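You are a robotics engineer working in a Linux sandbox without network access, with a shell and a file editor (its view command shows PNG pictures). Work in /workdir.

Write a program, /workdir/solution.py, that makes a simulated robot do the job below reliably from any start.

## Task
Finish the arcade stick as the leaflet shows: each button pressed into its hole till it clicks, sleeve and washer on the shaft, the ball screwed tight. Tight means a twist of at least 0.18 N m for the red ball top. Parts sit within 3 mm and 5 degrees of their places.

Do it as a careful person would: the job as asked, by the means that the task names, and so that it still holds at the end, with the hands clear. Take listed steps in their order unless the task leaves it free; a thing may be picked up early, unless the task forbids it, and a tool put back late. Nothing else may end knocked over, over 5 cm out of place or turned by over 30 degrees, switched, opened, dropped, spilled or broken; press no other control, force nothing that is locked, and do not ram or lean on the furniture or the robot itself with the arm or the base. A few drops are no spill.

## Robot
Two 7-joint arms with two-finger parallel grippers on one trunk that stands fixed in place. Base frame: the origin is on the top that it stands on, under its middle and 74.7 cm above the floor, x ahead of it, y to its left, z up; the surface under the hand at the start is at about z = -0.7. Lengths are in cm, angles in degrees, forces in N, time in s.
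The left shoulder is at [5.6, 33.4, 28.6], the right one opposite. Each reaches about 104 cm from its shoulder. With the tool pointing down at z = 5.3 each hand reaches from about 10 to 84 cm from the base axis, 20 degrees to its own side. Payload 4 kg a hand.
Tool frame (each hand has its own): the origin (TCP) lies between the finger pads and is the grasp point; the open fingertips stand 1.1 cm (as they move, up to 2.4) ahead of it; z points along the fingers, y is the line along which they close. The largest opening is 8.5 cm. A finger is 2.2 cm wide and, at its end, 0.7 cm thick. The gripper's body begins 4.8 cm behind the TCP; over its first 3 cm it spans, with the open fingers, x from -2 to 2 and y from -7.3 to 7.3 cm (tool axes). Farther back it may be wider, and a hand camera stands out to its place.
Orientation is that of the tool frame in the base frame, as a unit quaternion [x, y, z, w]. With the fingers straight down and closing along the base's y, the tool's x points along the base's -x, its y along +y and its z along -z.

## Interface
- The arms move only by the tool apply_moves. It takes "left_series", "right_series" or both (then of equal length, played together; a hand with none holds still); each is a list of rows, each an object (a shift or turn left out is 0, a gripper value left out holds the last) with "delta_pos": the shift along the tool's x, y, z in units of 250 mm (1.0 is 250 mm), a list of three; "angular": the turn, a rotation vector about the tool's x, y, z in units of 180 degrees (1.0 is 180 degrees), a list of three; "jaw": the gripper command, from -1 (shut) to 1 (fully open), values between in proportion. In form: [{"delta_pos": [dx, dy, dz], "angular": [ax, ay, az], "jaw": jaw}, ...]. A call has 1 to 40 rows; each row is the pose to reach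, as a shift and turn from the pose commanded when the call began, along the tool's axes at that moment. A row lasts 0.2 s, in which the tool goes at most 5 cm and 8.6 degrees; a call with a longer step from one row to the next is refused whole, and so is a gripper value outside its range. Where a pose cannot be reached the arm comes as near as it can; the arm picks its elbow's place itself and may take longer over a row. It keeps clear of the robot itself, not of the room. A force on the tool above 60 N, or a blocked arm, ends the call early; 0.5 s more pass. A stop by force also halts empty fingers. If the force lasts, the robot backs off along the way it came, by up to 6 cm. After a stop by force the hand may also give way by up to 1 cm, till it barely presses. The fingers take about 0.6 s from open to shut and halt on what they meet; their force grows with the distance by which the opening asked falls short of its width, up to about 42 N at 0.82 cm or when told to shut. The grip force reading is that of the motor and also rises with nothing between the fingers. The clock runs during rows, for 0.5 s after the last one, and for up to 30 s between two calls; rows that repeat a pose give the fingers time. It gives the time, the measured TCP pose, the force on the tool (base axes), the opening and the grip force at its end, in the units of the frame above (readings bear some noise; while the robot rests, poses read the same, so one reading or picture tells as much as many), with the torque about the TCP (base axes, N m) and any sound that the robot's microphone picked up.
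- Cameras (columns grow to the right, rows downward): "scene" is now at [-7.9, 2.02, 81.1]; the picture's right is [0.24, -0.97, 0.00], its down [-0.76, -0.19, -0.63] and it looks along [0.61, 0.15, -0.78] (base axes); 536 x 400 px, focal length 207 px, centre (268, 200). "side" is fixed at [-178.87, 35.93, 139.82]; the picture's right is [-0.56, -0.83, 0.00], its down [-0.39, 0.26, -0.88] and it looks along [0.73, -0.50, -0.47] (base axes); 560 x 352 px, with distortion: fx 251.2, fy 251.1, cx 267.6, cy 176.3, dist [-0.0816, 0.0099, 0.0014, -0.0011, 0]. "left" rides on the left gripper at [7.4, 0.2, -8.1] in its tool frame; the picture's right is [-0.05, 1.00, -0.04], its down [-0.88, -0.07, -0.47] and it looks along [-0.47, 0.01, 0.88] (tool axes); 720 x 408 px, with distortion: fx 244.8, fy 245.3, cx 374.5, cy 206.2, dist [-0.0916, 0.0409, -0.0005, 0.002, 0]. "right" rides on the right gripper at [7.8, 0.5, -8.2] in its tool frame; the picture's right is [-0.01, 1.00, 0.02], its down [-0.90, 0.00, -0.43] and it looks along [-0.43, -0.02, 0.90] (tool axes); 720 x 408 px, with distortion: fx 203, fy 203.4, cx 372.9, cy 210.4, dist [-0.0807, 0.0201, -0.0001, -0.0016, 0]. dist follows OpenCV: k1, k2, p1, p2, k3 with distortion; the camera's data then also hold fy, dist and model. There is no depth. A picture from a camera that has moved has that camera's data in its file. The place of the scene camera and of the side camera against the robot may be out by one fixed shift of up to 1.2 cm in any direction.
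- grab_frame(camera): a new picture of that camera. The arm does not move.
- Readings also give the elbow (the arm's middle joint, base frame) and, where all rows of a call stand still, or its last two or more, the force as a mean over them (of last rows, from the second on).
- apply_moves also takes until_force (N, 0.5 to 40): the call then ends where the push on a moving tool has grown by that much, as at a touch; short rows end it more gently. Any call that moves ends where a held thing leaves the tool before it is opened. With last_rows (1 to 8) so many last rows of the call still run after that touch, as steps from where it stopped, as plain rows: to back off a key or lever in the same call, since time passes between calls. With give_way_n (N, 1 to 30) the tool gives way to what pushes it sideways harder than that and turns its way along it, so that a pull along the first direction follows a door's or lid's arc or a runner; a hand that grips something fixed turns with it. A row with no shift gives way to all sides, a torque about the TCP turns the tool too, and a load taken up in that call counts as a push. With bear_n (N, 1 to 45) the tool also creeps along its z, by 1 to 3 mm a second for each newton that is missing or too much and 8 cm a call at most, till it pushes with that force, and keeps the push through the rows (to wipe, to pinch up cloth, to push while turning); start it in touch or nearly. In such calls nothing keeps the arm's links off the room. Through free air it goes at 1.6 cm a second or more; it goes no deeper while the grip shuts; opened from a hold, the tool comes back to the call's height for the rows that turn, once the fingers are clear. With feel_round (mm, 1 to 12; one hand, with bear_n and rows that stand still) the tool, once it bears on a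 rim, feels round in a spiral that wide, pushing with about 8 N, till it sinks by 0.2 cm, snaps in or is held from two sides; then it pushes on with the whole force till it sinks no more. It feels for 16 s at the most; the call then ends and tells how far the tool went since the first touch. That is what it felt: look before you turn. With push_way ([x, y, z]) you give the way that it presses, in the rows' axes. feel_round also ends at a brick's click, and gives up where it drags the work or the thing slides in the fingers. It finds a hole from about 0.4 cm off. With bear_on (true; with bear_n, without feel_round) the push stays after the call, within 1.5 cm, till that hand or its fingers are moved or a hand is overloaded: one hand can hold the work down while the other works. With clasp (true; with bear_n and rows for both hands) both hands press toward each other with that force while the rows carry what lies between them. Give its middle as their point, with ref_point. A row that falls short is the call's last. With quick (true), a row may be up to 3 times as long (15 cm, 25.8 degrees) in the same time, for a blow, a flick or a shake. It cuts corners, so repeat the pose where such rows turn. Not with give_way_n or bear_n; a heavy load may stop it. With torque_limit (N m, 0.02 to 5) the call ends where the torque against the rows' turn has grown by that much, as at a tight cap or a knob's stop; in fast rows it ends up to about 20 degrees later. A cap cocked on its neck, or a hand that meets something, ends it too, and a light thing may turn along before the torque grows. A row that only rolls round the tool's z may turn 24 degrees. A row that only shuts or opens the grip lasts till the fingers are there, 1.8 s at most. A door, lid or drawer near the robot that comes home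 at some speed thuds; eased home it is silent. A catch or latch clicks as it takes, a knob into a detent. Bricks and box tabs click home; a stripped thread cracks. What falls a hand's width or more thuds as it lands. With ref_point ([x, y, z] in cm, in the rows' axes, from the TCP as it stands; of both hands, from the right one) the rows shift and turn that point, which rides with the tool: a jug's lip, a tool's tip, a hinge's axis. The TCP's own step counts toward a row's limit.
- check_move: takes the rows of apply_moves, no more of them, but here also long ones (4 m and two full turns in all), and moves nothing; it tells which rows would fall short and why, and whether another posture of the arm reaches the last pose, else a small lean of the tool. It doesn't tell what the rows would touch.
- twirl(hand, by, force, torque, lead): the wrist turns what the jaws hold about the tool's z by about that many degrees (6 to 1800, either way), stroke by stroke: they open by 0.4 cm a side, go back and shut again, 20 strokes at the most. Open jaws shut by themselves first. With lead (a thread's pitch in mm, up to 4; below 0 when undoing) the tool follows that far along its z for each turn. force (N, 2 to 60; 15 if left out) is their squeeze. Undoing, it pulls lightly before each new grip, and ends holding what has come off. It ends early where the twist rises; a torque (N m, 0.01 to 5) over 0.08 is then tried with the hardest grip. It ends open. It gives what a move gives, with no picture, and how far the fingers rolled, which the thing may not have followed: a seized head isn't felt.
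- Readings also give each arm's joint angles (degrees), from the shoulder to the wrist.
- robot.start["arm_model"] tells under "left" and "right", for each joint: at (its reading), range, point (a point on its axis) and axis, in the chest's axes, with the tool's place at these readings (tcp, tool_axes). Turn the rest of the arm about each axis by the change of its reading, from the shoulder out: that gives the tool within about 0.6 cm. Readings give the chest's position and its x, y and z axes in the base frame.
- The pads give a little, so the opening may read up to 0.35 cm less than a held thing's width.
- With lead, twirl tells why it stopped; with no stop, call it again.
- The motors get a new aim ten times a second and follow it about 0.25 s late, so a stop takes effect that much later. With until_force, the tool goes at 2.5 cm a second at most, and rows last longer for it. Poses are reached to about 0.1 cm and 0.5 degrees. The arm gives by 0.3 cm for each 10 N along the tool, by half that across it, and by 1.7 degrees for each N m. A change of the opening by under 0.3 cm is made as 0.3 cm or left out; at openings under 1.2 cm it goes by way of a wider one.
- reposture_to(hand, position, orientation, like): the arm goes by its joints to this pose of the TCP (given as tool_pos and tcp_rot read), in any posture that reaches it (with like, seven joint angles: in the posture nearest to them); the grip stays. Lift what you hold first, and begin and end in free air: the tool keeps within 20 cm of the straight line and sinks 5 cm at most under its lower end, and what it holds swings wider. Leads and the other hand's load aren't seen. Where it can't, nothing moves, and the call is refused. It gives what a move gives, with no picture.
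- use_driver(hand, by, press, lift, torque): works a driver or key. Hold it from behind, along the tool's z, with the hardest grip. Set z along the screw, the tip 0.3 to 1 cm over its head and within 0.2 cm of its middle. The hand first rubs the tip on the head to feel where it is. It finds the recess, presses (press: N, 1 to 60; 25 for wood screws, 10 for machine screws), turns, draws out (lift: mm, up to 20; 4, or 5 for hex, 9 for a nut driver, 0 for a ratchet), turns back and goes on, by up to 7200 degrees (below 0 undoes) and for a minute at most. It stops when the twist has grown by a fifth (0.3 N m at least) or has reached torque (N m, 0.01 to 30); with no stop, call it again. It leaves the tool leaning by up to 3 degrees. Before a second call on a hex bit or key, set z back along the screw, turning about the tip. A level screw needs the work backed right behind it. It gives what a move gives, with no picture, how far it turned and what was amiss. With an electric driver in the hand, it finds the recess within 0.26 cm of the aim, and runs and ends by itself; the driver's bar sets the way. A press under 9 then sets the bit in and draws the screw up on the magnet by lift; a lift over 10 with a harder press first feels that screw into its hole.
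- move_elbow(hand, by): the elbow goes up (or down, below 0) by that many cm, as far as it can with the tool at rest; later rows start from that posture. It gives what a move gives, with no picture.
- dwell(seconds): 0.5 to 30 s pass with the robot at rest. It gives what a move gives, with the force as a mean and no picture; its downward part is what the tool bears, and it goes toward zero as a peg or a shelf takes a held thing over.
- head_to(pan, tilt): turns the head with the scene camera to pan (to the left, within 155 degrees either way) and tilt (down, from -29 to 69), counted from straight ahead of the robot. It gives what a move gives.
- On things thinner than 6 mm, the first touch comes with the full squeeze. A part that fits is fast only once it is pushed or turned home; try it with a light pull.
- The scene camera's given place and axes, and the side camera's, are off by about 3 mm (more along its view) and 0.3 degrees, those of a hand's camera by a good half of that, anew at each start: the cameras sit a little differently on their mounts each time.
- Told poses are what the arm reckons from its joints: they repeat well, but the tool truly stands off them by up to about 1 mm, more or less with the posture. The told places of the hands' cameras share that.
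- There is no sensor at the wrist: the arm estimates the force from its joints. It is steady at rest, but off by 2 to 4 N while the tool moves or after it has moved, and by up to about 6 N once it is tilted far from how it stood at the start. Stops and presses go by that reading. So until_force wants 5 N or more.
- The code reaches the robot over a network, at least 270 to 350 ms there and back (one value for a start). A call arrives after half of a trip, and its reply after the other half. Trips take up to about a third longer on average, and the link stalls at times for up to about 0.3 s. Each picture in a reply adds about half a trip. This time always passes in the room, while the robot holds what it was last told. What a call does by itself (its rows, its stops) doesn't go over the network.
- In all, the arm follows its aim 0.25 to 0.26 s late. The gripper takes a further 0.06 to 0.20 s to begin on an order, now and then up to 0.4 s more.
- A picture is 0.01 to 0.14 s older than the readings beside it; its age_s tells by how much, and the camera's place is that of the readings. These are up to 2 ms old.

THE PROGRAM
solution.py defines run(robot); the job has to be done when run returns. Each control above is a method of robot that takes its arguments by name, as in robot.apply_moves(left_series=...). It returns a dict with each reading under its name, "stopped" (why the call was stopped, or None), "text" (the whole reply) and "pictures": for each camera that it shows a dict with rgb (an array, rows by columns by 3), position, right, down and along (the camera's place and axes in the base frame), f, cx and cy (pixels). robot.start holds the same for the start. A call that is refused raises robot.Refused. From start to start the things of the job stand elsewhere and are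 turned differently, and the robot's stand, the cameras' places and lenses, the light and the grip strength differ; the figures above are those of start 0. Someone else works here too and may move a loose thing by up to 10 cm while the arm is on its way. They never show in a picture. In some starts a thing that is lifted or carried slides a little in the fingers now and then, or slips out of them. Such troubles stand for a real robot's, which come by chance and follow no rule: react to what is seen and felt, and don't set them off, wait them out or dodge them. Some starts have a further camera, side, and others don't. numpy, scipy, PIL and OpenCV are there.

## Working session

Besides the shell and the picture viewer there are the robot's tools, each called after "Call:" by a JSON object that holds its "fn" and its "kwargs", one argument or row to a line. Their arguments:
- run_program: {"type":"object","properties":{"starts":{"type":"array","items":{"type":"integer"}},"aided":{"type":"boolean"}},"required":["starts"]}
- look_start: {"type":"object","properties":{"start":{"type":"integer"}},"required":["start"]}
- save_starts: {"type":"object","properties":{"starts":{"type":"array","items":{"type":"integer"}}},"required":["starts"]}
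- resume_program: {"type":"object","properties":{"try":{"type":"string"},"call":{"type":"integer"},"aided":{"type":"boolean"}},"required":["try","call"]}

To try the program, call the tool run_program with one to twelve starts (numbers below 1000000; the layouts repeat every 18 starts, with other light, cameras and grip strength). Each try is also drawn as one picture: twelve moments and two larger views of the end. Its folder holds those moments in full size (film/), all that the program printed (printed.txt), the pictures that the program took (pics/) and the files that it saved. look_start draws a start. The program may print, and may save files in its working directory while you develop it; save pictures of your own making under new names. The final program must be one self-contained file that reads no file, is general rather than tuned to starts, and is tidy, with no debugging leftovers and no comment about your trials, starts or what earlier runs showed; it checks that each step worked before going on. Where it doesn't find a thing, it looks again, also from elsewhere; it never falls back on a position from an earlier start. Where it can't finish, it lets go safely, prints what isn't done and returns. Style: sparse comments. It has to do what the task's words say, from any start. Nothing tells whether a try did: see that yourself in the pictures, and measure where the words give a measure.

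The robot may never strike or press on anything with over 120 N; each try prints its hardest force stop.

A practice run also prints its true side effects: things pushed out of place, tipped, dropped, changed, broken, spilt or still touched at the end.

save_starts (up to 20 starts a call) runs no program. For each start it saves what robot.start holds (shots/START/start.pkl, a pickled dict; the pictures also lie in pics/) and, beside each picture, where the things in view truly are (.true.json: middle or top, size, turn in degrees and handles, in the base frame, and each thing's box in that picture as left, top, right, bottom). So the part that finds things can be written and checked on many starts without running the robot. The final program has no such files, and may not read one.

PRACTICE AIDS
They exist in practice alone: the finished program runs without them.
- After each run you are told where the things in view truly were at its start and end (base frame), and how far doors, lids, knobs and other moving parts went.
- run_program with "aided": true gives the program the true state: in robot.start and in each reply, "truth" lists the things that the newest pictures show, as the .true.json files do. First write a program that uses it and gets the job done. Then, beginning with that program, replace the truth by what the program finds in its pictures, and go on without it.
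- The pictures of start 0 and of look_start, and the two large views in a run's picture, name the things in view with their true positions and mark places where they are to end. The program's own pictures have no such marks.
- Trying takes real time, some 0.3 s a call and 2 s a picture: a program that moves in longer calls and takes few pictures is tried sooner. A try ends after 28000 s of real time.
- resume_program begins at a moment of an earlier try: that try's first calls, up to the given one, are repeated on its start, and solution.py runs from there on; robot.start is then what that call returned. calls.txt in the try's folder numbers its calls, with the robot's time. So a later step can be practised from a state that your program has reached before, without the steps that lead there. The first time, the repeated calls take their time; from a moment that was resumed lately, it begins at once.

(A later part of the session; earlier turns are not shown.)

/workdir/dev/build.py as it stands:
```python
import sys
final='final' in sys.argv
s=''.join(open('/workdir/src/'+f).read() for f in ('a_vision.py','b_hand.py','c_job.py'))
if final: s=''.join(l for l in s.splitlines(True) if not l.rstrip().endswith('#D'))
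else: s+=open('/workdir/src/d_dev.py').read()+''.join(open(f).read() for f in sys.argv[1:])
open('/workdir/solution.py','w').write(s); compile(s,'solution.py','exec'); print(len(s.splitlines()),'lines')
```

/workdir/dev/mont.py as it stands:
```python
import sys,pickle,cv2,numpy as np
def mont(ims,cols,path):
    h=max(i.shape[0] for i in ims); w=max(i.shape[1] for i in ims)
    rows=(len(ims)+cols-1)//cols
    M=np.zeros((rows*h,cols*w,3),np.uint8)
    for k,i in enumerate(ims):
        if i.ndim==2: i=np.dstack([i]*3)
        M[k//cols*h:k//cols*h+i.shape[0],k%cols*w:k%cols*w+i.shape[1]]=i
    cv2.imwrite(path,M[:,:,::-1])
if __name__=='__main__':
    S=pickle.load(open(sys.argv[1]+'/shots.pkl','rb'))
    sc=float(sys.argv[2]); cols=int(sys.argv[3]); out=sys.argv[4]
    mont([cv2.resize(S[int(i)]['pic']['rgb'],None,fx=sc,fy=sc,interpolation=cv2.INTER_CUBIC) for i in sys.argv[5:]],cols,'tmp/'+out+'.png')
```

```bash
cd /workdir && cat src/c_job.py
```

```text
HIGH = 34.0
TRAY_FLOOR = 0.5
WASHER_STAND = 1.3
# Heights above a part's foot: where it is pinched, and how low the fingertips go, so that it has room to slide.
GRASP = {LARGE: (2.15, 0.9), SMALL: (2.15, 0.9), SLEEVE: (2.5, 1.45), WASHER: (0.15, -0.65),
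         BALL: (BALL_MIDDLE, 0.35)}
# Heights of a part's foot above the panel: where it meets its place, where it is safely in, and where it is let go.
ENTRY = {LARGE: (0, -0.3, -1.3), SMALL: (0, -0.3, -1.3), SLEEVE: (SHAFT_TOP, 2.0, 0.3),
         WASHER: (SHAFT_TOP, 2.2, 0.4), BALL: (SHAFT_TOP, 5.4, 3.6)}
THREAD = 0.6
PITCH = 0.1
TIGHT = 0.4

Sighting = namedtuple("Sighting", "step score pose")


def kind(step):
    return step.shape, step.colour


def diameter(step):
    return 2 * max(step.shape)[0]


def opening(step):
    return diameter(step) + 1.2


def crowding(gap):
    return (max(0.9 - gap, 0) / 0.5) ** 2


def clearance(points, posts):
    """The least distance of the points from posts, which are rows of x, y, top and radius."""
    posts = np.reshape(posts, (-1, 4))
    aside = norm(points[:, None, :2] - posts[:, :2]) - posts[:, 3]
    return np.maximum(aside, 2 * (points[:, 2:] - posts[:, 2])).min(initial=9)


def as_posts(points, radius):
    return [(*point, radius) for point in points]


def lowest(tool, width):
    return tool(gripper_points(width))[:, 2].min()


def with_tips_at(tool, width, height):
    return tool + (height - lowest(tool, width)) * Z


class Bench:
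    """What is known of the things on the table, and how the hands get about among them."""

    def __init__(self, robot):
        self.hands = [Hand(robot, name) for name in ("left", "right")]
        self.case = None
        self.done = []
        self.loose = []

    @property
    def panel(self):
        return self.case.pos[2] if self.case else CASE_HEIGHT - 0.3

    @property
    def table(self):
        return self.panel - CASE_HEIGHT

    @property
    def fitted(self):
        return [step for step in self.done if step in BUTTONS]

    @property
    def pending(self):
        return [step for step in LEAFLET if step not in self.done]

    @property
    def wanted(self):
        return list({kind(step): step for step in self.pending}.values())

    def place_of(self, step, height):
        return self.case([*step.place, height])

    def floor(self, point):
        """The highest surface that a loose part may rest on at this place."""
        return self.panel if beyond(self.case, point) < 0 else self.table + TRAY_FLOOR

    def settled(self, part):
        """The pose on the surface that the part is seen to stand on; pictures tell heights less well than places."""
        for height in (CASE_HEIGHT, WASHER_STAND, TRAY_FLOOR, 0):
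            if abs(part.pos[2] - self.table - height) < 0.4:
                return Pose([*part.pos[:2], self.table + height], part.rot)
        return part

    def nearest_hand(self, point):
        return min(self.hands, key=lambda hand: norm(point - hand.shoulder))

    def posts(self, but=None):
        """All that stands up from the trays and the panel, as rows of x, y, top and radius."""
        shaft = (1.8, 7.3) if LEAFLET[-2] in self.done else (0.7, SHAFT_TOP)
        rows = [(*self.case([*SHAFT, shaft[1]]), shaft[0])]
        standing = [(step, Pose(self.place_of(step, step.seat))) for step in self.fitted]
        for step, pose in standing + [(step, pose) for step, score, pose in self.loose if score > 0.45]:
            rows += [(*(pose.pos + (top + 0.15) * Z), radius) for radius, _, top in step.shape[-2:]]
        rows = np.array(rows)
        return rows if but is None else rows[norm(rows[:, :2] - but[:2]) > 1.8]

    def gap(self, tool, width, posts):
        """The least distance of the gripper from the case's sides and from the posts."""
        points = tool(gripper_points(width))
        sides = np.maximum(beyond(self.case, points), 9 * (points[:, 2] - self.panel))
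        return min(clearance(points, posts), sides.min())

    def park(self, hand):
        yaw = 35 * hand.side
        goal = Pose([*(hand.shoulder + 45 * turn(Z, yaw)[:, 0])[:2], HIGH], facing(yaw))
        if norm(goal.pos - hand.aim.pos) > 2:
            clear = hand.aim + max(self.table + 16 - hand.aim.pos[2], 0) * Z
            high = Pose([*hand.aim.pos[:2], HIGH], facing(yaw_of(hand.aim)))
            hand.move(clear, hand.within_reach(high), goal)

    def safe_height(self, start, goal, width):
        """How high fingertips or a held part must be to pass over all that stands along this line."""
        posts, line = self.posts(), np.linspace(start[:2], goal[:2], 60)
        aside = norm(posts[:, None, :2] - line).min(1) - posts[:, 3] - max(width / 2 + 1.2, 2.6)
        return (posts[:, 2] - 1.3 * np.maximum(aside, 0)).max(initial=self.panel) + 1.3

    def travel(self, hand, goal, width=None):
        """Goes up, across and down to the goal, with the other hand out of the way."""
        for other in self.hands:
            if other is not hand:
                self.park(other)
        start, height = hand.aim, HIGH
        if self.case:
            load = start.pos[2] - (start * hand.held).pos[2] if hand.held else 0
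            height = self.safe_height(start.pos, goal.pos, max(hand.width, width or 0)) + max(load, 2.7)
        height = max(height, start.pos[2], goal.pos[2])
        up, over = (pose + (height - pose.pos[2]) * Z for pose in (start, goal))
        way = [up, over, goal]
        if height > self.table + 18:
            low = [pose + max(self.table + 15 - pose.pos[2], 0) * Z for pose in (start, goal)]
            way = [low[0], hand.within_reach(up), hand.within_reach(over), low[1], goal]
        if width is not None and way[0].pos[2] > start.pos[2] + 1:
            hand.move(way.pop(0))
        hand.move(*way, width=width, stride=2.0 if hand.held else 4.0)

    def carry(self, hand, goal):
        """Brings a held part to a pose over the panel by a low way that keeps off the shaft and open holes."""
        start, end = ((pose * hand.held).pos for pose in (hand.aim, goal))
        turns = plane(np.zeros(3), 14, 1).reshape(-1, 3)
        turns = self.case(turns[(np.abs(turns[:, :2]) < CASE_HALF).all(1) & (norm(turns[:, :2] - SHAFT) > 7)])
        ways = np.vstack([np.linspace(start, turns, 40), np.linspace(turns, end, 20)])[..., :2]
        risk = 1 + sum(4 * (norm(ways[1:] - self.place_of(step, 0)[:2]) < (3.2 if step in BUTTONS else 6.5))
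                       for step in self.pending)
        corner = turns[((risk * norm(np.diff(ways, axis=0))).sum(0) + 0.2 * norm(turns - end)).argmin()]
        via = goal + (corner - end)
        via += (self.safe_height(start, corner, hand.width) - corner[2]) * Z
        self.travel(hand, via)
        self.travel(hand, goal)

    def view_from(self, hand, point, twist=0, aside=0):
        """A picture with the open hand at the point, or as near to it as the arm gets."""
        rot = facing(hand.outward(point) + twist)
        self.travel(hand, hand.within_reach(Pose(point + aside * rot[:, 1], rot)), 8.5)
        return hand.look()

    def survey(self, hand, point):
        """Two pictures of the table from either side of the point."""
        return [self.view_from(hand, point, aside=side * hand.side * point[2] / 4) for side in (-1, 1)]

    def stations(self):
        """Places from which the whole table within reach is seen."""
        left, right = self.hands
        for hand, ahead, aside in ((left, 48, 14), (left, 30, 20), (right, 66, 24), (right, 52, 10), (right, 55, 45),
                                   (left, 64, 8), (left, 32, 0), (left, 40, 45), (right, 35, 30)):
            yield hand, np.array([ahead, aside * hand.side, HIGH])

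    def seek_case(self, view):
        """Looks for the case anywhere in the picture."""
        edges, slack = case_edges(self.fitted), 0.0 if self.case else 1.0
        for pose in spot_case(view, self.fitted, np.array([*view.tool.pos[:2], self.panel]), 40):
            pose = fit([view], edges, pose, (1, 1, slack, 0, 0, 5), (0.7, 0.5, 0.3, 0.15, 0.1))
            log("seek_case", pose.pos, support(view, edges, pose, 0.6))  #D
            if support(view, edges, pose, 0.6) > 0.55:
                self.case = pose
                return True
        return False

    def find_case(self, hand):
        """Finds the case from above its last known place, or else from anywhere over the table."""
        for twist in (0, 60, -60):
            if self.seek_case(self.view_from(hand, self.case.pos + 17 * Z, twist)):
                return
        for station in self.stations():
            if any(self.seek_case(view) for view in self.survey(*station)[::-1]):
                return
        raise Mishap("the case is nowhere to be seen")

    def track_case(self, view):
        """Corrects the case's pose by a picture. False if it isn't where it was."""
        edges = case_edges(self.fitted)
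        pose = fit([view], edges, self.case, (0.3, 0.3, 0, 0, 0, 0.3), (0.3, 0.2, 0.1))
        log("track_case", pose.pos - self.case.pos, rotvec(pose.rot @ self.case.rot.T)[2], support(view, edges, pose, 0.15))  #D
        if support(view, edges, pose, 0.15) < 0.45:
            return False
        self.case = pose
        return True

    def calibrate(self, hand):
        """Finds how the camera sits on the hand, from the case seen three ways and a touch on its panel."""
        edges = case_edges(self.fitted)
        for _ in range(4):
            views = [self.view_from(hand, self.case.pos + height * Z, twist)
                     for twist, height in ((-85, 14), (85, 14), (0, 9))]
            hand.mount = Pose()
            pose = fit(views, edges, self.case, (1, 1, 1, 0, 0, 5), (0.7, 0.5, 0.3, 0.15, 0.1, 0.1), True)
            log("calibrate", pose.pos, [support(view, edges, pose, 0.3) for view in views], hand.mount.pos, rotvec(hand.mount.rot))  #D
            if min(support(view, edges, pose, 0.3) for view in views) > 0.6:
                self.case = pose
                spot = pose([-2.5, 2.8, fingertip(0)])
                self.travel(hand, Pose(spot + 1.2 * Z, facing(hand.outward(spot))), 0)
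                if self.track_case(hand.look()):
                    hand.lower(hand.aim + -2.2 * Z, 0.12)
                    hand.bear(8)
                    error = (hand.tool.pos[2] - spot[2]) * Z
                    log("touch", hand.tool.pos[2] - fingertip(0), error[2])  #D
                    hand.move(hand.aim + 3 * Z)
                    if norm(error) < 0.9:
                        self.case += error
                        hand.mount *= Pose(error @ views[0].camera.rot)
                        return
            hand.mount = Pose()
            self.find_case(hand)
        raise Mishap("the camera of the %s hand could not be calibrated" % hand.name)

    def sightings(self, step, views, middle, reach, least=0.45):
        """Finds loose parts of the step's kind at about the height of the middle, and keeps them in mind."""
        for view in views:
            view.case = self.case
        found = [Sighting(step, score, pose) for score, pose in find_parts(views, step, np.array(middle), reach)
                 if score > least and self.may_be_loose(pose)]
        for new in found:
            same = [old for old in self.known(step) if norm(old.pose.pos - new.pose.pos) < 1.5]
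            bonus = 0.2 * (len(views) > 1 and views[0].tool.pos[2] < HIGH - 3)
            self.loose = [old for old in self.loose if old not in same]
            self.loose.append(new._replace(score=max([old.score for old in same] + [new.score + bonus])))
        return found

    def may_be_loose(self, part):
        if any(norm((part.pos - self.place_of(step, 0))[:2]) < 1.5 for step in self.fitted):
            return False
        return -2.4 < part.pos[2] - self.floor(part.pos) < 2

    def known(self, step):
        return sorted((entry for entry in self.loose if kind(entry.step) == kind(step)), key=lambda e: -e.score)

    def forget(self, point, step=None):
        self.loose = [entry for entry in self.loose
                      if norm(entry.pose.pos - point) > 1.8 or step and kind(entry.step) != kind(step)]

    def note(self, steps, views, reach=30, least=0.45):
        """Looks for these parts on the table and in the trays."""
        for step in steps:
            height = self.table + (WASHER_STAND if step.shape is WASHER else TRAY_FLOOR)
            self.sightings(step, views, [*views[-1].tool.pos[:2], height], reach, least)

    def prepare(self):
        """Finds the case and the coloured parts from high up, then calibrates and looks at the parts closely."""
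        for hand in self.hands:
            hand.unwind(HIGH)
        coloured, surveys = [step for step in self.wanted if step.colour in HUES], []
        for index, station in enumerate(self.stations()):
            surveys.append(self.survey(*station))
            if self.case or any(self.seek_case(view) for view in surveys[-1][::-1]):
                while surveys:
                    self.note(coloured, surveys.pop(), least=0.55)
                if index >= 2 and all(self.known(step) for step in coloured):
                    break
        if not self.case:
            raise Mishap("the case is nowhere to be seen")
        for hand in self.hands:
            self.calibrate(hand)
            feet = [entry.pose.pos for entry in self.loose if self.nearest_hand(entry.pose.pos) is hand]
            if feet:
                self.note(self.wanted, self.survey(hand, np.median(feet, 0) + 18 * Z))
        log("stock", [(entry.step.name, entry.score, entry.pose.pos) for entry in self.loose])  #D


class Job(Bench):
    """The steps of the leaflet."""

    def __init__(self, robot):
        super().__init__(robot)
        self.mishaps = Mishap, robot.Refused
        self.snags = []

    def candidates(self, step):
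        """Where the part may be: where it was seen, round about there, and then anywhere on the table."""
        log("candidates", [(entry.score, entry.pose.pos) for entry in self.known(step)])  #D
        for entry in self.known(step)[:3]:
            yield entry.pose
            point = np.array([*entry.pose.pos[:2], self.table + 20])
            yield from self.search(step, self.nearest_hand(point), point)
        for station in self.stations():
            yield from self.search(step, *station)

    def search(self, step, hand, point):
        views = self.survey(hand, point)
        heights = [self.table + TRAY_FLOOR / 2, self.panel]
        heights += [self.table + WASHER_STAND] * (step.shape is WASHER) + [self.panel - 1.8] * (step in BUTTONS)
        found = [entry for height in heights for entry in self.sightings(step, views, [*point[:2], height], point[2], 0.5)]
        found.sort(key=lambda entry: norm((entry.pose.pos - point)[:2]) / 80 - entry.score)
        log("search", [(entry.score, entry.pose.pos) for entry in found])  #D
        return [entry.pose for entry in found[:2]]

    def place_pose(self, hand, step, held, height):
< truncated lines 319-325 >
...+ 0.2 * Z, diameter(step) + 0.5, posts))
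            options.append((cost + abs(twist) / 400, tool))
        cost, tool = min(options, key=lambda option: option[0])
        return cost, tool + (self.panel + height - (tool * held).pos[2]) * Z

    def grip_depth(self, step, part):
        """How far below the pinched point the fingertips can go."""
        height, tips = GRASP[step.shape]
        floor = self.floor(part.pos) - part.pos[2]
        return max(height - max(tips, (floor if floor > 1 else min(floor, 0)) + 0.1), 0.1)

    def plan(self, step, part, hands=None, litter=()):
        """The hand and the tool pose that take a standing part best, with its place in mind."""
        posts, options = np.vstack([self.posts(but=part.pos), *self.snags]), []
        point, depth = GRASP[step.shape][0] * Z, self.grip_depth(step, part)
        for lean, hand in itertools.product((0, 10, -10, 18, -18, 26, 34), hands or self.hands):
            penalty = (abs(lean) / 25 + 0.3 * bool(lean)) / min(depth + 0.1, 1)
            penalty += 0.6 * (hand is not self.nearest_hand(part.pos))
            if options and penalty > min(option[0] for option in options):
                continue
            held = pinch(point, 0, lean, depth, diameter(step)).inverse()
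            penalty += self.place_pose(hand, step, held, 0)[0]
            for twist in range(-130, 131, 5):
                tool = Pose(part.pos, turn(Z, hand.outward(part.pos) + twist)) * held.inverse()
                cost = 2 * max(hand.strain(tool), hand.strain(tool + 6 * Z)) + abs(twist) / 400
                cost += crowding(self.gap(tool, opening(step), posts))
                cost += crowding(clearance(tool(gripper_points(opening(step)))[:12], litter)) / 2
                options.append((cost + penalty, hand, tool))
        cost, hand, tool = min(options, key=lambda option: option[0])
        log("plan", hand.name, cost, "twist", hand.twist(tool), "z", tool.rot[:, 2], "gap", self.gap(tool, opening(step), posts), clearance(tool(gripper_points(opening(step)))[:12], litter), "strain", hand.strain(tool))  #D
        return hand, tool

    def is_kind(self, step, views, part):
        """Whether the pictures show this kind of part rather than another of its colour."""
        def score(shape):
            edges = part_edges(step._replace(shape=shape))
            pose = fit(views, edges, part, (0.5, 0.5, 0.2, 0, 0, 0))
            return sum(support(view, edges, pose) for view in views)
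        if step.colour == "red":
            log("has_cap", [has_cap(view, part) for view in views])  #D
            return (np.mean([has_cap(view, part) for view in views]) > 1) == (step.shape is LARGE)
        return step not in BUTTONS or max((LARGE, SMALL), key=score) is step.shape

    def note_neighbours(self, view, part):
        before = [entry for entry in self.loose if norm(entry.pose.pos - part.pos) < 7 and view.sees(entry.pose.pos)]
        for step in self.wanted:
            height = self.floor(part.pos) + (WASHER_STAND - TRAY_FLOOR) * (step.shape is WASHER)
            self.sightings(step, [view], [*part.pos[:2], height], 8, 0.5)
        self.loose = [entry._replace(score=0.3) if entry in before else entry for entry in self.loose]

    def approach(self, step, part):
        """Looks at a part from above and from just over it. Gives the hand, its grip and the part, or None."""
        edges, width, top = part_edges(step), opening(step), step.shape[-1][2]
        for _ in range(4):
            hand, grip = self.plan(step, part)
            ahead, aside = turn(Z, yaw_of(grip)).T[:2]
            hover = grip + 4.5 * np.sign(aside @ (self.case.pos - part.pos)) * aside + -2.5 * ahead
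            height = max(part.pos[2] + top + 6.5, self.safe_height(hover.pos, grip.pos, width))
            hover = hand.within_reach(with_tips_at(hover, width, height))
            self.travel(hand, hover, width)
            above = hand.look()
            self.forget(part.pos, step)
            found = self.sightings(step, [above], part.pos, 2.5, 0.4)
            log("above", [(entry.score, entry.pose.pos) for entry in found])  #D
            if not found:
                return None
            part = found[0].pose
            self.note_neighbours(above, part)
            rim = np.array([*part.pos[:2], self.table + 1.4])
            litter = clutter(above, rim, 4.5, [(step.shape, part)]) if beyond(self.case, rim) > 0 else []
            hand, grip = self.plan(step, part, [hand], as_posts(np.add(litter, 0.5 * Z) if len(litter) else [], 0))
            near = with_tips_at(grip, width, part.pos[2] + max(top + 1.5, 3.2))
            hand.move(near + (hover.pos[2] - near.pos[2]) * Z, near)
            views = [above, hand.look(self.case)]
            seen = fit(views, edges, part, (0.5, 0.5, 0.5, 0, 0, 0))
            log("near", seen.pos, seen.pos - part.pos, [support(view, edges, seen) for view in views], dev_truth(step, seen))  #D
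            if min(support(view, edges, seen) for view in views) > 0.4:
                if not self.is_kind(step, views, seen):
                    break
                seen = self.settled(seen)
                return hand, grip + (seen.pos - part.pos), seen
        self.forget(part.pos, step)
        return None

    def take(self, step, hand, grip, part, depth):
        """Lowers the open fingers to the grip and closes them. For a shallow grip they feel for the floor."""
        size = diameter(step)
        hand.move(grip + (hand.aim.pos[2] - grip.pos[2] - 0.6) * Z)
        if hand.lower(grip + -0.7 * (depth < 0.5) * Z, 0.5):
            short = hand.tool.pos[2] - grip.pos[2]
            log("touched", short, hand.force)  #D
            if short > 0.3 and (not self.snags or short > depth - 0.3):
                raise self.snag(hand, "the fingers met something beside it")
            hand.move(hand.aim + (fingertip(size) - fingertip(hand.width) + 0.04) * Z)
        held = hand.tool.inverse() * part
        held.pos[1] = 0
        hand.grip(size - 0.45)
        if abs(hand.width - size) > 0.22:
            log("width", hand.width)  #D
            hand.grip(opening(step))
            raise self.snag(hand, "the fingers did not close on it")
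        hand.held, hand.taken_at = held, hand.aim
        self.forget(part.pos)
        self.see_held(step, hand, hand.look())  #D
        hand.held = held  #D
        hand.move(hand.aim + 2 * Z, stride=0.6)

    def snag(self, hand, what):
        self.snags += as_posts(hand.tool(gripper_points(hand.width))[[2, 3]] + 0.3 * Z, 0.4)
        return Mishap(what)

    def fetch(self, step):
        """Finds the part and takes it. Gives the hand."""
        for guess in self.candidates(step):
            found = self.approach(step, guess)
            if found:
                hand, grip, part = found
                self.take(step, hand, grip, Pose(part.pos, turn(Z, yaw_of(grip))), self.grip_depth(step, part))
                return hand
        raise Mishap("it is nowhere to be seen")

    def see_held(self, step, hand, view):
        """Corrects the held part's pose by how far the picture shows it to have slid down."""
        def edges(eye):
            return [group for group in part_edges(step)(eye) if group[2] != "lit"]
        hand.check_hold()
        part = view.tool * hand.held
        slide = max(np.arange(0, 1.5, 0.05), key=lambda k: support(view, edges, part + -k * Z, 0.3) + 0.15 * (k == 0))
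        log("held", hand.held.pos, "slide", slide, support(view, edges, part, 0.3), support(view, edges, part + -slide * Z, 0.3), dev_truth(step, part))  #D
        hand.held = view.tool.inverse() * (part + -slide * Z)

    def insert(self, step, hand):
        """Brings the held part into its hole or onto the shaft, and lets it go."""
        entry, inside, release = ENTRY[step.shape]
        hand.check_hold()
        self.carry(hand, self.place_pose(hand, step, hand.held, entry + 1.7)[1])
        for attempt in range(4):
            view = hand.look()
            self.see_held(step, hand, view)
            held = hand.held
            if not self.track_case(view):
                self.find_case(hand)
                self.travel(hand, self.place_pose(hand, step, held, entry + 1.7)[1])
                continue
            goal = self.place_pose(hand, step, held, release)[1]
            goal += max(self.panel + 0.35 - lowest(goal, hand.width), 0) * Z
            start = goal + (hand.aim.pos[2] - goal.pos[2] - 0.3) * Z
            hand.move(start, stride=0.6)
            hand.lower(goal)
            if step.shape is BALL or attempt and (hand.tool * held).pos[2] > self.panel + inside:
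                log("feel", (hand.tool * held).pos[2] - self.panel)  #D
                hand.bear(8, feel_round=3)
                log("felt", (hand.tool * held).pos - self.place_of(step, 0), hand.reading["stopped"])  #D
            log("inserted", (hand.tool * held).pos[2] - self.panel, hand.tool.pos[2] - goal.pos[2], hand.force)  #D
            hand.check_hold()
            if (hand.tool * held).pos[2] < self.panel + inside:
                if step.shape is BALL:
                    self.start_thread(hand)
                return hand.let_go(3.8 if step in BUTTONS else 5.5)
            hand.move(start + 0.6 * Z)
        raise Mishap("it would not go in")

    def start_thread(self, hand):
        axis, start = Pose((hand.aim * hand.held).pos), hand.aim + -0.15 * Z
        hand.play([axis * Pose(rot=turn(Z, -angle)) * axis.inverse() * start for angle in range(6, 91, 6)])

    def height_in_place(self, step, hand):
        """How far above its seat a picture shows the part at its place; None if it isn't there."""
        view, seat = hand.look(), Pose(self.place_of(step, step.seat))
        edges = part_edges(step._replace(shape=step.shape[-2:]) if step in BUTTONS else step)
        poses = [fit([view], edges, seat + height * Z, (0.04, 0.04, 0.4, 0, 0, 0)) for height in (0.2, 0.8, 1.4)]
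        pose = max(poses, key=lambda pose: support(view, edges, pose))
        log("in_place", support(view, edges, pose), pose.pos - seat.pos, colour_of(view, step.shape, pose), dev_truth(step, seat))  #D
        if support(view, edges, pose) < 0.4 or colour_of(view, step.shape, pose) != step.colour:
            return None
        return pose.pos[2] - seat.pos[2]

    def press(self, step, hand, height):
        """Presses the button with shut fingers, harder each time, till it clicks."""
        top = self.place_of(step, step.seat + 3.3)
        tool = Pose(top - fingertip(0) * hand.aim.rot[:, 2], hand.aim.rot)
        hand.grip(0)
        hand.move(tool + (max(height, 0.2) + 0.5) * Z, stride=1.0)
        hand.lower(tool + -0.3 * Z)
        for force in (20, 32, 45, 45):
            if not self.clicked:
                log("press", hand.tool.pos[2] - tool.pos[2], hand.force)  #D
                hand.bear(force, 7, 0.025 * hand.force * (1, 1, 0))
        if not self.clicked:
            hand.play([hand.aim + -depth * Z for depth in (0.1, 0.2, 0.3, 0.3)])
        log("pressed", hand.tool.pos[2] - tool.pos[2], hand.force, self.clicked)  #D
        hand.move(tool + 4 * Z, stride=1.5)
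        if not self.clicked:
            raise Mishap("it did not click")

    @property
    def clicked(self):
        return any(sound in hand.heard for hand in self.hands for sound in ("snap", "click"))

    def screw(self, step, hand):
        middle = self.place_of(step, step.seat + THREAD + BALL_MIDDLE + 1.25)
        tool = Pose(middle, facing(hand.outward(middle)))
        hand.move(tool + 5.5 * Z, width=opening(step))
        hand.move(tool, stride=1.2)
        hand.grip(0)
        hand.bear(6)
        turned = 0
        while turned < 8 * 360:
            reply = hand.call("twirl", hand=hand.name, by=720, force=20, torque=TIGHT, lead=10 * PITCH)
            hand.aim = hand.tool
            turned += reply.get("fingers rolled", 720)
            log("twirl", turned, hand.tool.pos - middle, reply["stopped"], hand.heard)  #D
            if reply["stopped"]:
                break
        hand.move(hand.aim + 5.5 * Z, stride=1.2)
        height = self.height_in_place(step, hand)
        hand.unwind(self.table + 22)
        if "torque asked" not in str(reply["stopped"]) or height is None:
            raise Mishap("it is not tight")

    def put_back(self, hand):
        """Sets a held part down where it was taken."""
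        self.travel(hand, hand.taken_at + 2 * Z)
        hand.lower(hand.taken_at + -0.2 * Z)
        hand.let_go(4)

    def regroup(self, step):
        """Frees the hands after a mishap, and keeps in mind where the part was last held."""
        for hand in self.hands:
            hand.aim = hand.tool
            if hand.held:
                self.put_back(hand)
            if hand.lost_at is not None:
                self.loose.append(Sighting(step, 1.5, Pose([*hand.lost_at[:2], self.floor(hand.lost_at)])))

    def look_at_place(self, step):
        """Finds the case again and brings a hand over the step's place. Gives the hand."""
        self.find_case(min(self.hands, key=lambda hand: norm(hand.aim.pos - self.case.pos)))
        part = Pose(self.place_of(step, step.seat + 0.5))
        hand, grip = self.plan(step, part)
        self.travel(hand, with_tips_at(grip, 4, self.panel + max(step.seat + 6, 4.2)), opening(step))
        self.track_case(hand.look())
        return hand

    def attempt(self, step):
        height = None
        if any(hand.lost_at is not None for hand in self.hands):
            hand = self.look_at_place(step)
            height = self.height_in_place(step, hand)
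        if height is None:
            for hand in self.hands:
                hand.lost_at = None
            hand = self.fetch(step)
            self.insert(step, hand)
            height = self.height_in_place(step, hand)
        if height is None:
            raise Mishap("it is not seen at its place")
        self.forget(self.place_of(step, 0))
        if step in BUTTONS:
            self.press(step, hand, height)
        elif step.shape is BALL:
            self.screw(step, hand)

    def install(self, step):
        log("=====", step.name); dev_state(self)  #D
        self.snags = []
        for hand in self.hands:
            hand.heard, hand.lost_at = "", None
        for _ in range(4):
            try:
                self.attempt(step)
                return self.done.append(step)
            except self.mishaps as mishap:
                print("The %s: %s." % (step.name, mishap))
                log("MISHAP", mishap)  #D
                self.regroup(step)
        raise Mishap("the %s could not be fitted" % step.name)


def run(robot):
    job = Job(robot)
    dev_start(job)  #D
    try:
        job.prepare()
        for step in LEAFLET:
            job.install(step)
    except job.mishaps as mishap:
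        print("Stopped: %s. Not done: %s." % (mishap, ", ".join(step.name for step in job.pending)))
    for hand in job.hands:
        job.park(hand)
    dev_end(job)  #D
```

```bash
cd /workdir && sed -n 315,330p src/c_job.py; ls runs | tail -8; ls runs/016_start11; grep -n "EVENT\|MISHAP" runs/016_start*/log.txt; cat tmp/x2.py
```

```text
        log("search", [(entry.score, entry.pose.pos) for entry in found])  #D
        return [entry.pose for entry in found[:2]]

    def place_pose(self, hand, step, held, height):
        """The cheapest tool pose that brings a held part's foot to this height over its place, and its cost."""
        posts, goal = self.posts(but=self.place_of(step, 0)), self.place_of(step, ENTRY[step.shape][2])
        options = []
        for twist in range(-130, 131, 5):
            tool = Pose(goal, turn(Z, hand.outward(goal) + twist)) * held.inverse()
            tool += max(self.panel + 0.35 - lowest(tool, diameter(step)), 0) * Z
            cost = 2 * hand.strain(tool + 3 * Z) + crowding(self.gap(tool + 0.2 * Z, diameter(step) + 0.5, posts))
            options.append((cost + abs(twist) / 400, tool))
        cost, tool = min(options, key=lambda option: option[0])
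        return cost, tool + (self.panel + height - (tool * held).pos[2]) * Z

    def grip_depth(self, step, part):
012_start9
013_start19
014_start19
015_start0
015_start19
016_start11
016_start3
016_start7
calls.txt
film
film.png
log.txt
moves.txt
pics
printed.txt
solution.py
views.pkl
runs/016_start11/log.txt:38:109 242s EVENT stopped in row 8 (right hand): the arm was blocked (upper arm on something outside); the commanded pose is now the measured one  [right hand out of reach, approached as far as the arm can] [18.69 18.33 13.17]
runs/016_start3/log.txt:24:83 193s EVENT None thud, thud [] [67.30 0.98 10.33]
runs/016_start3/log.txt:50:135 293s EVENT None  [left hand out of reach, approached as far as the arm can] [26.33 4.45 7.91]
runs/016_start3/log.txt:51:136 294s EVENT None  [left hand out of reach, approached as far as the arm can] [26.34 4.41 7.88]
runs/016_start3/log.txt:68:173 366s EVENT None thud [] [62.26 6.82 5.83]
runs/016_start3/log.txt:80:229 478s EVENT stopped in row 18 (right hand): the arm was blocked (upper arm on something outside); the commanded pose is now the measured one  [right hand out of reach, approached as far as the arm can] [67.48 -21.05 9.34]
runs/016_start7/log.txt:49:135 287s EVENT None  [left hand out of reach, approached as far as the arm can] [37.36 21.61 8.13]
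runs/016_start7/log.txt:50:136 288s EVENT None  [left hand out of reach, approached as far as the arm can] [37.38 21.62 8.06]


def tip_over(job, step, spot, lean, drop=0.4, around=False):
    """Takes a part and lets it go leaning over the spot."""
    log("===== scatter", step.name)
    hand = job.fetch(step)
    if spot is None: spot = (hand.taken_at * hand.held).pos
    tool = Pose(rot=facing(hand.outward(spot) - 70 * hand.side * 0, lean))
    mid = step.shape[-1][2] / 2 * Z
    tool += spot + (max(diameter(step) / 2, mid[2]) + 0.3 + drop) * Z - (tool * hand.held)(mid)
    if step.shape is WASHER: tool += -1.2 * Z
    job.travel(hand, tool + 4 * Z); hand.lower(tool, 0.6)
    hand.grip(hand.width + 1.5); hand.move(hand.aim + 6 * Z)
    point = np.array([*spot[:2], job.table + 20])
    job.survey(hand, point)
    log("scattered", dev_truth(step, Pose(spot)))
    return hand


def run(robot):
    job = Job(robot); dev_start(job)
    job.prepare()
    L = LEAFLET
    rt = np.median([e.pose.pos for e in job.loose if e.pose.pos[1] < -5], 0); lt = np.median([e.pose.pos for e in job.loose if e.pose.pos[1] > -5], 0)
    c = job.case.pos * (1, 1, 0) + job.table * Z
    front = np.cross(Z, unit(rt - lt))
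    tip_over(job, L[0], None, 50)
    tip_over(job, L[1], c + 17 * front + 8 * unit(rt - lt), 50)
    tip_over(job, L[2], job.case([-7, 5.5, 0]), 40, 0.1)
    tip_over(job, L[7], None, 40)
    tip_over(job, L[3], None, 40)
    tip_over(job, L[11], c + 17 * front + 16 * unit(rt - lt), 45)
    tip_over(job, L[12], c + 16 * front, 0)
    hand = tip_over(job, L[13], None, 62, 0.0)
    for k in range(2):
        ball = np.array([t for t in _D["truth"] if "ball" in t["name"]][0]["centre"])
        for twist, lean, back in ((0, 0, 0), (-90, 0, 0), (90, 0, 0), (-120, 0, 3), (0, 0, 3), (120, 0, 3), (0, 45, 0)):
            rot = facing(hand.outward(ball) + twist, lean)
            job.travel(hand, hand.within_reach(Pose(ball - 6 * rot[:, 2] + back * rot[:, 0], rot)), 8.5); hand.look()
        if k: break
        grip = pinch(ball, hand.outward(ball), 8, 1.0, 3.5)
        job.travel(hand, grip + 4 * Z, 4.7); hand.lower(grip, 0.5); hand.grip(3.05)
        end = Pose(ball, facing(hand.outward(ball), 62)) * Pose(ball, grip.rot).inverse() * grip
        hand.move(grip + 2 * Z, end + 2 * Z, stride=1); hand.lower(end, 0.4); hand.let_go(5)
        job.survey(hand, ball + 19 * Z)
        log("scattered", dev_truth(L[13], Pose(ball - 1.65 * Z)))
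    dev_state(job)
    dev_end(job)
```

```bash
cd /workdir && awk '$1>=95 && $1<=112' runs/016_start11/moves.txt | cut -c1-330; echo; tail -12 runs/016_start3/moves.txt | cut -c1-330; cat dev/t.py
```

```text
95 214.20 r apply 2 [59.17 -15.72 3.60] yaw -37 F [-1.10 -0.60 0.90] w 2.74 [22 50 8 81 -8 48 -48]    
97 216.40 r apply 4 [59.20 -15.72 5.65] yaw -37 F [-0.80 -1.10 0.50] w 2.74 [22 48 8 81 -8 51 -48]    
98 221.20 r apply 15 [42.38 -9.59 11.57] yaw 33 F [0.20 2.20 -0.30] w 2.74 [29 26 -3 144 -2 -31 3]    
99 223.90 r apply 7 [42.43 -9.59 7.59] yaw 33 F [-0.10 1.80 -0.20] w 2.74 [-14 76 -82 145 -51 -82 75] {'until_force': 7}   
100 225.30 r apply 2 [42.48 -9.63 7.55] yaw 33 F [-0.60 2.10 -0.40] w 4.26 [-14 76 -82 144 -51 -81 75]    
101 226.70 r apply 2 [42.39 -9.67 13.55] yaw 33 F [0.50 3.20 0.10] w 4.26 [-18 67 -92 142 -65 -76 80]    
102 227.70 r apply 1 [42.41 -9.67 14.83] yaw 34 F [0.10 2.70 0.30] w 4.26 [-19 65 -94 141 -67 -75 81]    
103 230.60 r apply 10 [46.08 -13.15 19.78] yaw 33 F [-1.60 -0.50 0.40] w 8.51 [-15 63 -96 94 -117 -93 132]    
105 233.20 r apply 7 [40.61 -4.91 19.85] yaw 33 F [-1.10 -0.80 -0.90] w 8.51 [-3 60 -93 94 -119 -90 120]    
107 237.60 r apply 12 [22.20 14.78 12.05] yaw 77 F [-1.50 -0.10 0.50] w 4.64 [34 69 -86 89 -110 -87 134]    
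109 242.30 r apply 9 [18.69 18.33 13.17] yaw 124 F [-0.90 -0.60 0.00] w 4.64 [42 81 -104 84 -95 -104 175]  stopped in row 8 (right hand): the arm was blocked (upper arm on something outside); the commanded pose is now the measured one  [right hand out of reach, approached as far as the arm can]

214 446.10 r apply 9 [66.95 -21.03 2.56] yaw 12 F [1.40 0.70 1.70] w 4.67 [29 57 36 77 -41 49 28] {'until_force': 7}   
215 447.80 r apply 2 [66.96 -21.02 2.61] yaw 12 F [1.60 0.60 1.80] w 3.46 [29 57 36 77 -41 49 28]    
216 451.70 r apply 9 [65.88 -21.35 4.17] yaw 12 F [0.00 0.90 0.20] w 3.46 [-22 73 -45 124 -7 -69 47]    
217 453.70 r apply 6 [65.84 -21.17 2.07] yaw 12 F [-1.60 -0.10 4.30] w 3.46 [-21 76 -43 122 -5 -70 47] {'until_force': 7}   
218 455.30 r apply 2 [65.90 -21.15 2.08] yaw 12 F [-0.70 -0.40 3.20] w 4.06 [-21 76 -43 122 -5 -70 47]    
219 457.10 r apply 5 [65.76 -21.19 6.93] yaw 12 F [0.30 -0.90 0.40] w 4.06 [-22 69 -46 125 -10 -68 47]    
220 458.50 r apply 2 [65.81 -21.09 14.06] yaw 12 F [-0.10 -0.60 -0.10] w 4.06 [-24 58 -51 126 -19 -60 48]    
221 462.90 r apply 12 [68.05 -25.92 20.16] yaw 12 F [-1.40 -0.30 0.50] w 8.51 [-11 57 -54 49 -136 -88 164]    
223 465.60 r apply 7 [66.04 -16.04 20.20] yaw 12 F [-1.10 -0.20 0.30] w 8.51 [-2 57 -55 50 -136 -88 154]    
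225 468.70 r apply 8 [66.91 -20.70 7.21] yaw 12 F [0.40 -0.90 0.50] w 8.51 [-8 64 -52 61 -131 -73 154]    
227 472.70 r apply 14 [66.89 -20.86 7.12] yaw -79 F [-0.90 0.30 2.20] w 8.51 [-3 59 -34 62 -148 -66 71]    
229 478.20 r apply 25 [67.48 -21.05 9.34] yaw 44 F [-0.50 -0.80 1.10] w 8.51 [-13 84 -100 61 -89 -100 175]  stopped in row 18 (right hand): the arm was blocked (upper arm on something outside); the commanded pose is now the measured one  [right hand out of reach, approached as far as the arm can]
import sys,pickle,glob,cv2,numpy as np,time
sys.path.insert(0,'/workdir/dev'); sys.path.insert(0,'/workdir/src')
from mont import mont
from a_vision import *
np.set_printoptions(precision=2,suppress=True,linewidth=170)
class H:
    def __init__(s): s.mount=Pose()
def load(d):
    S=pickle.load(open(d+'/shots.pkl','rb')); hs={'left':H(),'right':H()}; V=[]
    for s in S:
        h=s['cam']
        if h not in hs: V.append(None); continue
        r=s['read']; v=View(s['pic'],hs[h],Pose(r[h+'_tool_pos'],Rotation.from_quat(r[h+'_tcp_rot']).as_matrix()),r[h+'_width'])
        v.truth=s['truth']; v.raw=s['pic']['rgb']; v.tag=s['tag']; V.append(v)
    return V
def draw(v,items,sc=1,mask=True):
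    im=cv2.resize(v.raw,None,fx=sc,fy=sc,interpolation=cv2.INTER_CUBIC)
    if mask:
        cs,_=cv2.findContours(cv2.resize((v.clear>.5).astype(np.uint8),None,fx=sc,fy=sc),cv2.RETR_LIST,cv2.CHAIN_APPROX_NONE); cv2.drawContours(im,cs,-1,(255,0,255),1)
    for e,p in items:
        for P,T,c in shown(v,e,p):
            for u in v.pixels(P): cv2.circle(im,tuple(np.round((u+.5)*sc-.5).astype(int)),1 if sc>1.5 else 0,(0,255,0) if c!='green' else (255,0,0),-1)
    return im
def tr(v,n): return [t for t in v.truth if n in t['name']]
def tname(s):
    return {SLEEVE:'shaft sleeve',WASHER:'dust washer',BALL:'red ball top'}.get(s.shape) or ('large ' if s.shape is LARGE else 'small ')+s.colour+' button'
KINDS=list({(s.shape,s.colour):s for s in LEAFLET}.values())
def calib(V):
    E=case_edges([])
    for idx in((4,5,6),(11,12,13)):
        T=tr(V[idx[2]],'case')[0]; vs=[V[i] for i in idx if tr(V[i],'case')[0]['centre']==T['centre']]
        q=fit(vs,E,Pose(T['centre'],turn(Z,T['yaw'])),(1,1,1,0,0,5),(.7,.5,.3,.15,.1,.1),calibrate=True)
        vs[0].hand.mount*=Pose(Z*(T['centre'][2]+.1-q.pos[2])@vs[0].camera.rot)
    return T['centre'][2]-4.4
def crop(v,items,P,half=45,sc=4):
    im=draw(v,items,sc); u=(v.pixels(P)*sc).astype(int); h=half*sc
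    im=cv2.copyMakeBorder(im,h,h,h,h,0); return im[u[1]:u[1]+2*h,u[0]:u[0]+2*h]
def recs(d):
    R={}; F=sorted([f for f in glob.glob(d+'/pics/*.png') if '/000_' not in f],key=lambda f:int(f.split('/')[-1].split('_')[0]))
    with open(d+'/views.pkl','rb') as f:
        while True:
            try: r=pickle.load(f); r['file']=F[len(R)] if len(R)<len(F) else None; R[r['n']]=r
            except EOFError: return R
def view(r,off=0):
    h=H(); h.mount=Pose(*r['mount']); raw=cv2.imread(r['file'])[:,:,::-1].copy()
    v=View(dict(r['pic'],rgb=raw),h,Pose(*r['tool']),r['width']); v.raw=raw; v.truth=r['truth']; v.case=r['case'] and Pose(*r['case']); v.done=r['done']; v.width=r['width']
    return v
def marks(v,items,sc=2):
    im=draw(v,[],sc)
    for e,p in items:
        for P,T,c in shown(v,e,p):
            o,w,rate=v.match(P,T,c,.15); uv,n=v.project(P,T)
            for u,k,oo,ww in zip(uv,n,o,w):
                f=lambda x:tuple(np.round((x+.5)*sc-.5).astype(int))
                if ww>0: cv2.line(im,f(u),f(u+k*oo),(255,0,0),1)
                cv2.circle(im,f(u),0 if sc<4 else 1,(0,255,0) if ww>0 else (0,0,255),-1)
    return im
```

```bash
cd /workdir && python3 dev/build.py && cat runs/015_start0/log.txt | tail -32 | cut -c1-260
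```

```text
1335 lines
326 606s track_case [0.09 0.10 0.00] 0.31 0.80
328 614s inserted 0.33 0.03 [-0.40 -0.60 0.80]
331 618s in_place 0.59 [0.02 -0.02 -0.10] black TRUTH-est [0.06 -0.02 -0.03] size [1.30 1.30 3.40] tilt 0 foot_top_z [3.80 7.20]
331 618s ===== washer
331 618s candidates [[1.12 [75.36 -26.78 0.63]]]
331 618s plan right 0.78 twist 0.00 z [0.17 0.02 -0.98] gap 2.56 9.00 strain 0.00
333 621s above [[0.94 [75.36 -26.84 0.58]]]
333 621s plan right 1.00 twist -34.94 z [0.15 -0.09 -0.98] gap 1.10 0.66 strain 0.01
335 624s near [75.38 -26.83 0.63] [0.01 0.01 0.04] [0.94 0.92] TRUTH-est [-0.08 0.03 -0.08] size [3.80 3.80 0.30] tilt 0 foot_top_z [0.60 0.90]
339 630s held [-0.45 0.00 1.69] slide 0.00 0.54 0.54 TRUTH-est [-0.06 0.05 -0.08] size [3.80 3.80 0.30] tilt 1 foot_top_z [0.60 0.90]
343 638s held [-0.45 0.00 1.69] slide 0.00 0.59 0.59 TRUTH-est [-0.10 -0.11 -0.07] size [3.80 3.80 0.30] tilt 1 foot_top_z [9.70 10.10]
343 638s track_case [-0.02 0.02 0.00] 0.02 0.82
345 645s inserted 1.06 0.03 [-0.20 0.30 0.80]
348 648s in_place 0.88 [-0.00 -0.01 0.03] black TRUTH-est [-0.02 -0.04 -0.08] size [3.80 3.80 0.30] tilt 0 foot_top_z [3.80 4.10]
348 648s ===== ball top
348 648s candidates [[1.03 [81.05 -24.02 -0.36]]]
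348 648s plan right 1.08 twist 0.00 z [0.31 0.04 -0.95] gap 9.00 9.00 strain 0.03
351 652s above [[0.96 [80.98 -24.05 -0.50]]]
351 652s plan right 1.71 twist 45.23 z [0.27 0.35 -0.90] gap 9.00 0.75 strain 0.11
353 655s near [80.97 -24.05 -0.44] [-0.01 0.00 0.05] [0.95 0.96] TRUTH-est [0.03 0.05 0.29] size [3.50 3.50 3.30] tilt 0 foot_top_z [-0.20 3.10]
353 655s has_cap [0.44 0.36]
357 661s held [-0.85 0.00 2.82] slide 0.00 0.82 0.82 TRUTH-est [0.03 0.08 0.35] size [3.50 3.50 3.30] tilt 0 foot_top_z [-0.20 3.10]
361 670s held [-0.85 0.00 2.82] slide 0.00 0.60 0.60 TRUTH-est [0.11 0.05 0.33] size [3.50 3.50 3.30] tilt 0 foot_top_z [10.30 13.60]
361 670s track_case [-0.01 -0.04 0.00] 0.04 0.81
363 674s feel 3.68
364 682s felt [-0.05 -0.14 3.57] stopped in row 5 (right hand): it sank and bears again, or is held from two sides; the commanded pose is now the measured one
364 682s inserted 3.57 -0.04 [-2.50 -2.30 2.50]
368 689s in_place 0.94 [-0.01 -0.03 0.32] red TRUTH-est [-0.01 -0.11 0.52] size [3.50 3.50 3.30] tilt 0 foot_top_z [7.70 11.10]
373 749s twirl 720.00 [-0.02 -0.14 -0.22] None 
374 808s twirl 1440.00 [0.04 -0.12 -0.45] None 
375 874s twirl 2070.00 [-0.05 -0.12 -0.51] the twist at the wrist rose to the torque asked for 
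377 876s in_place 0.88 [-0.02 -0.06 -0.08] red TRUTH-est [-0.01 -0.11 -0.08] size [3.50 3.50 3.30] tilt 0 foot_top_z [7.20 10.50]
```

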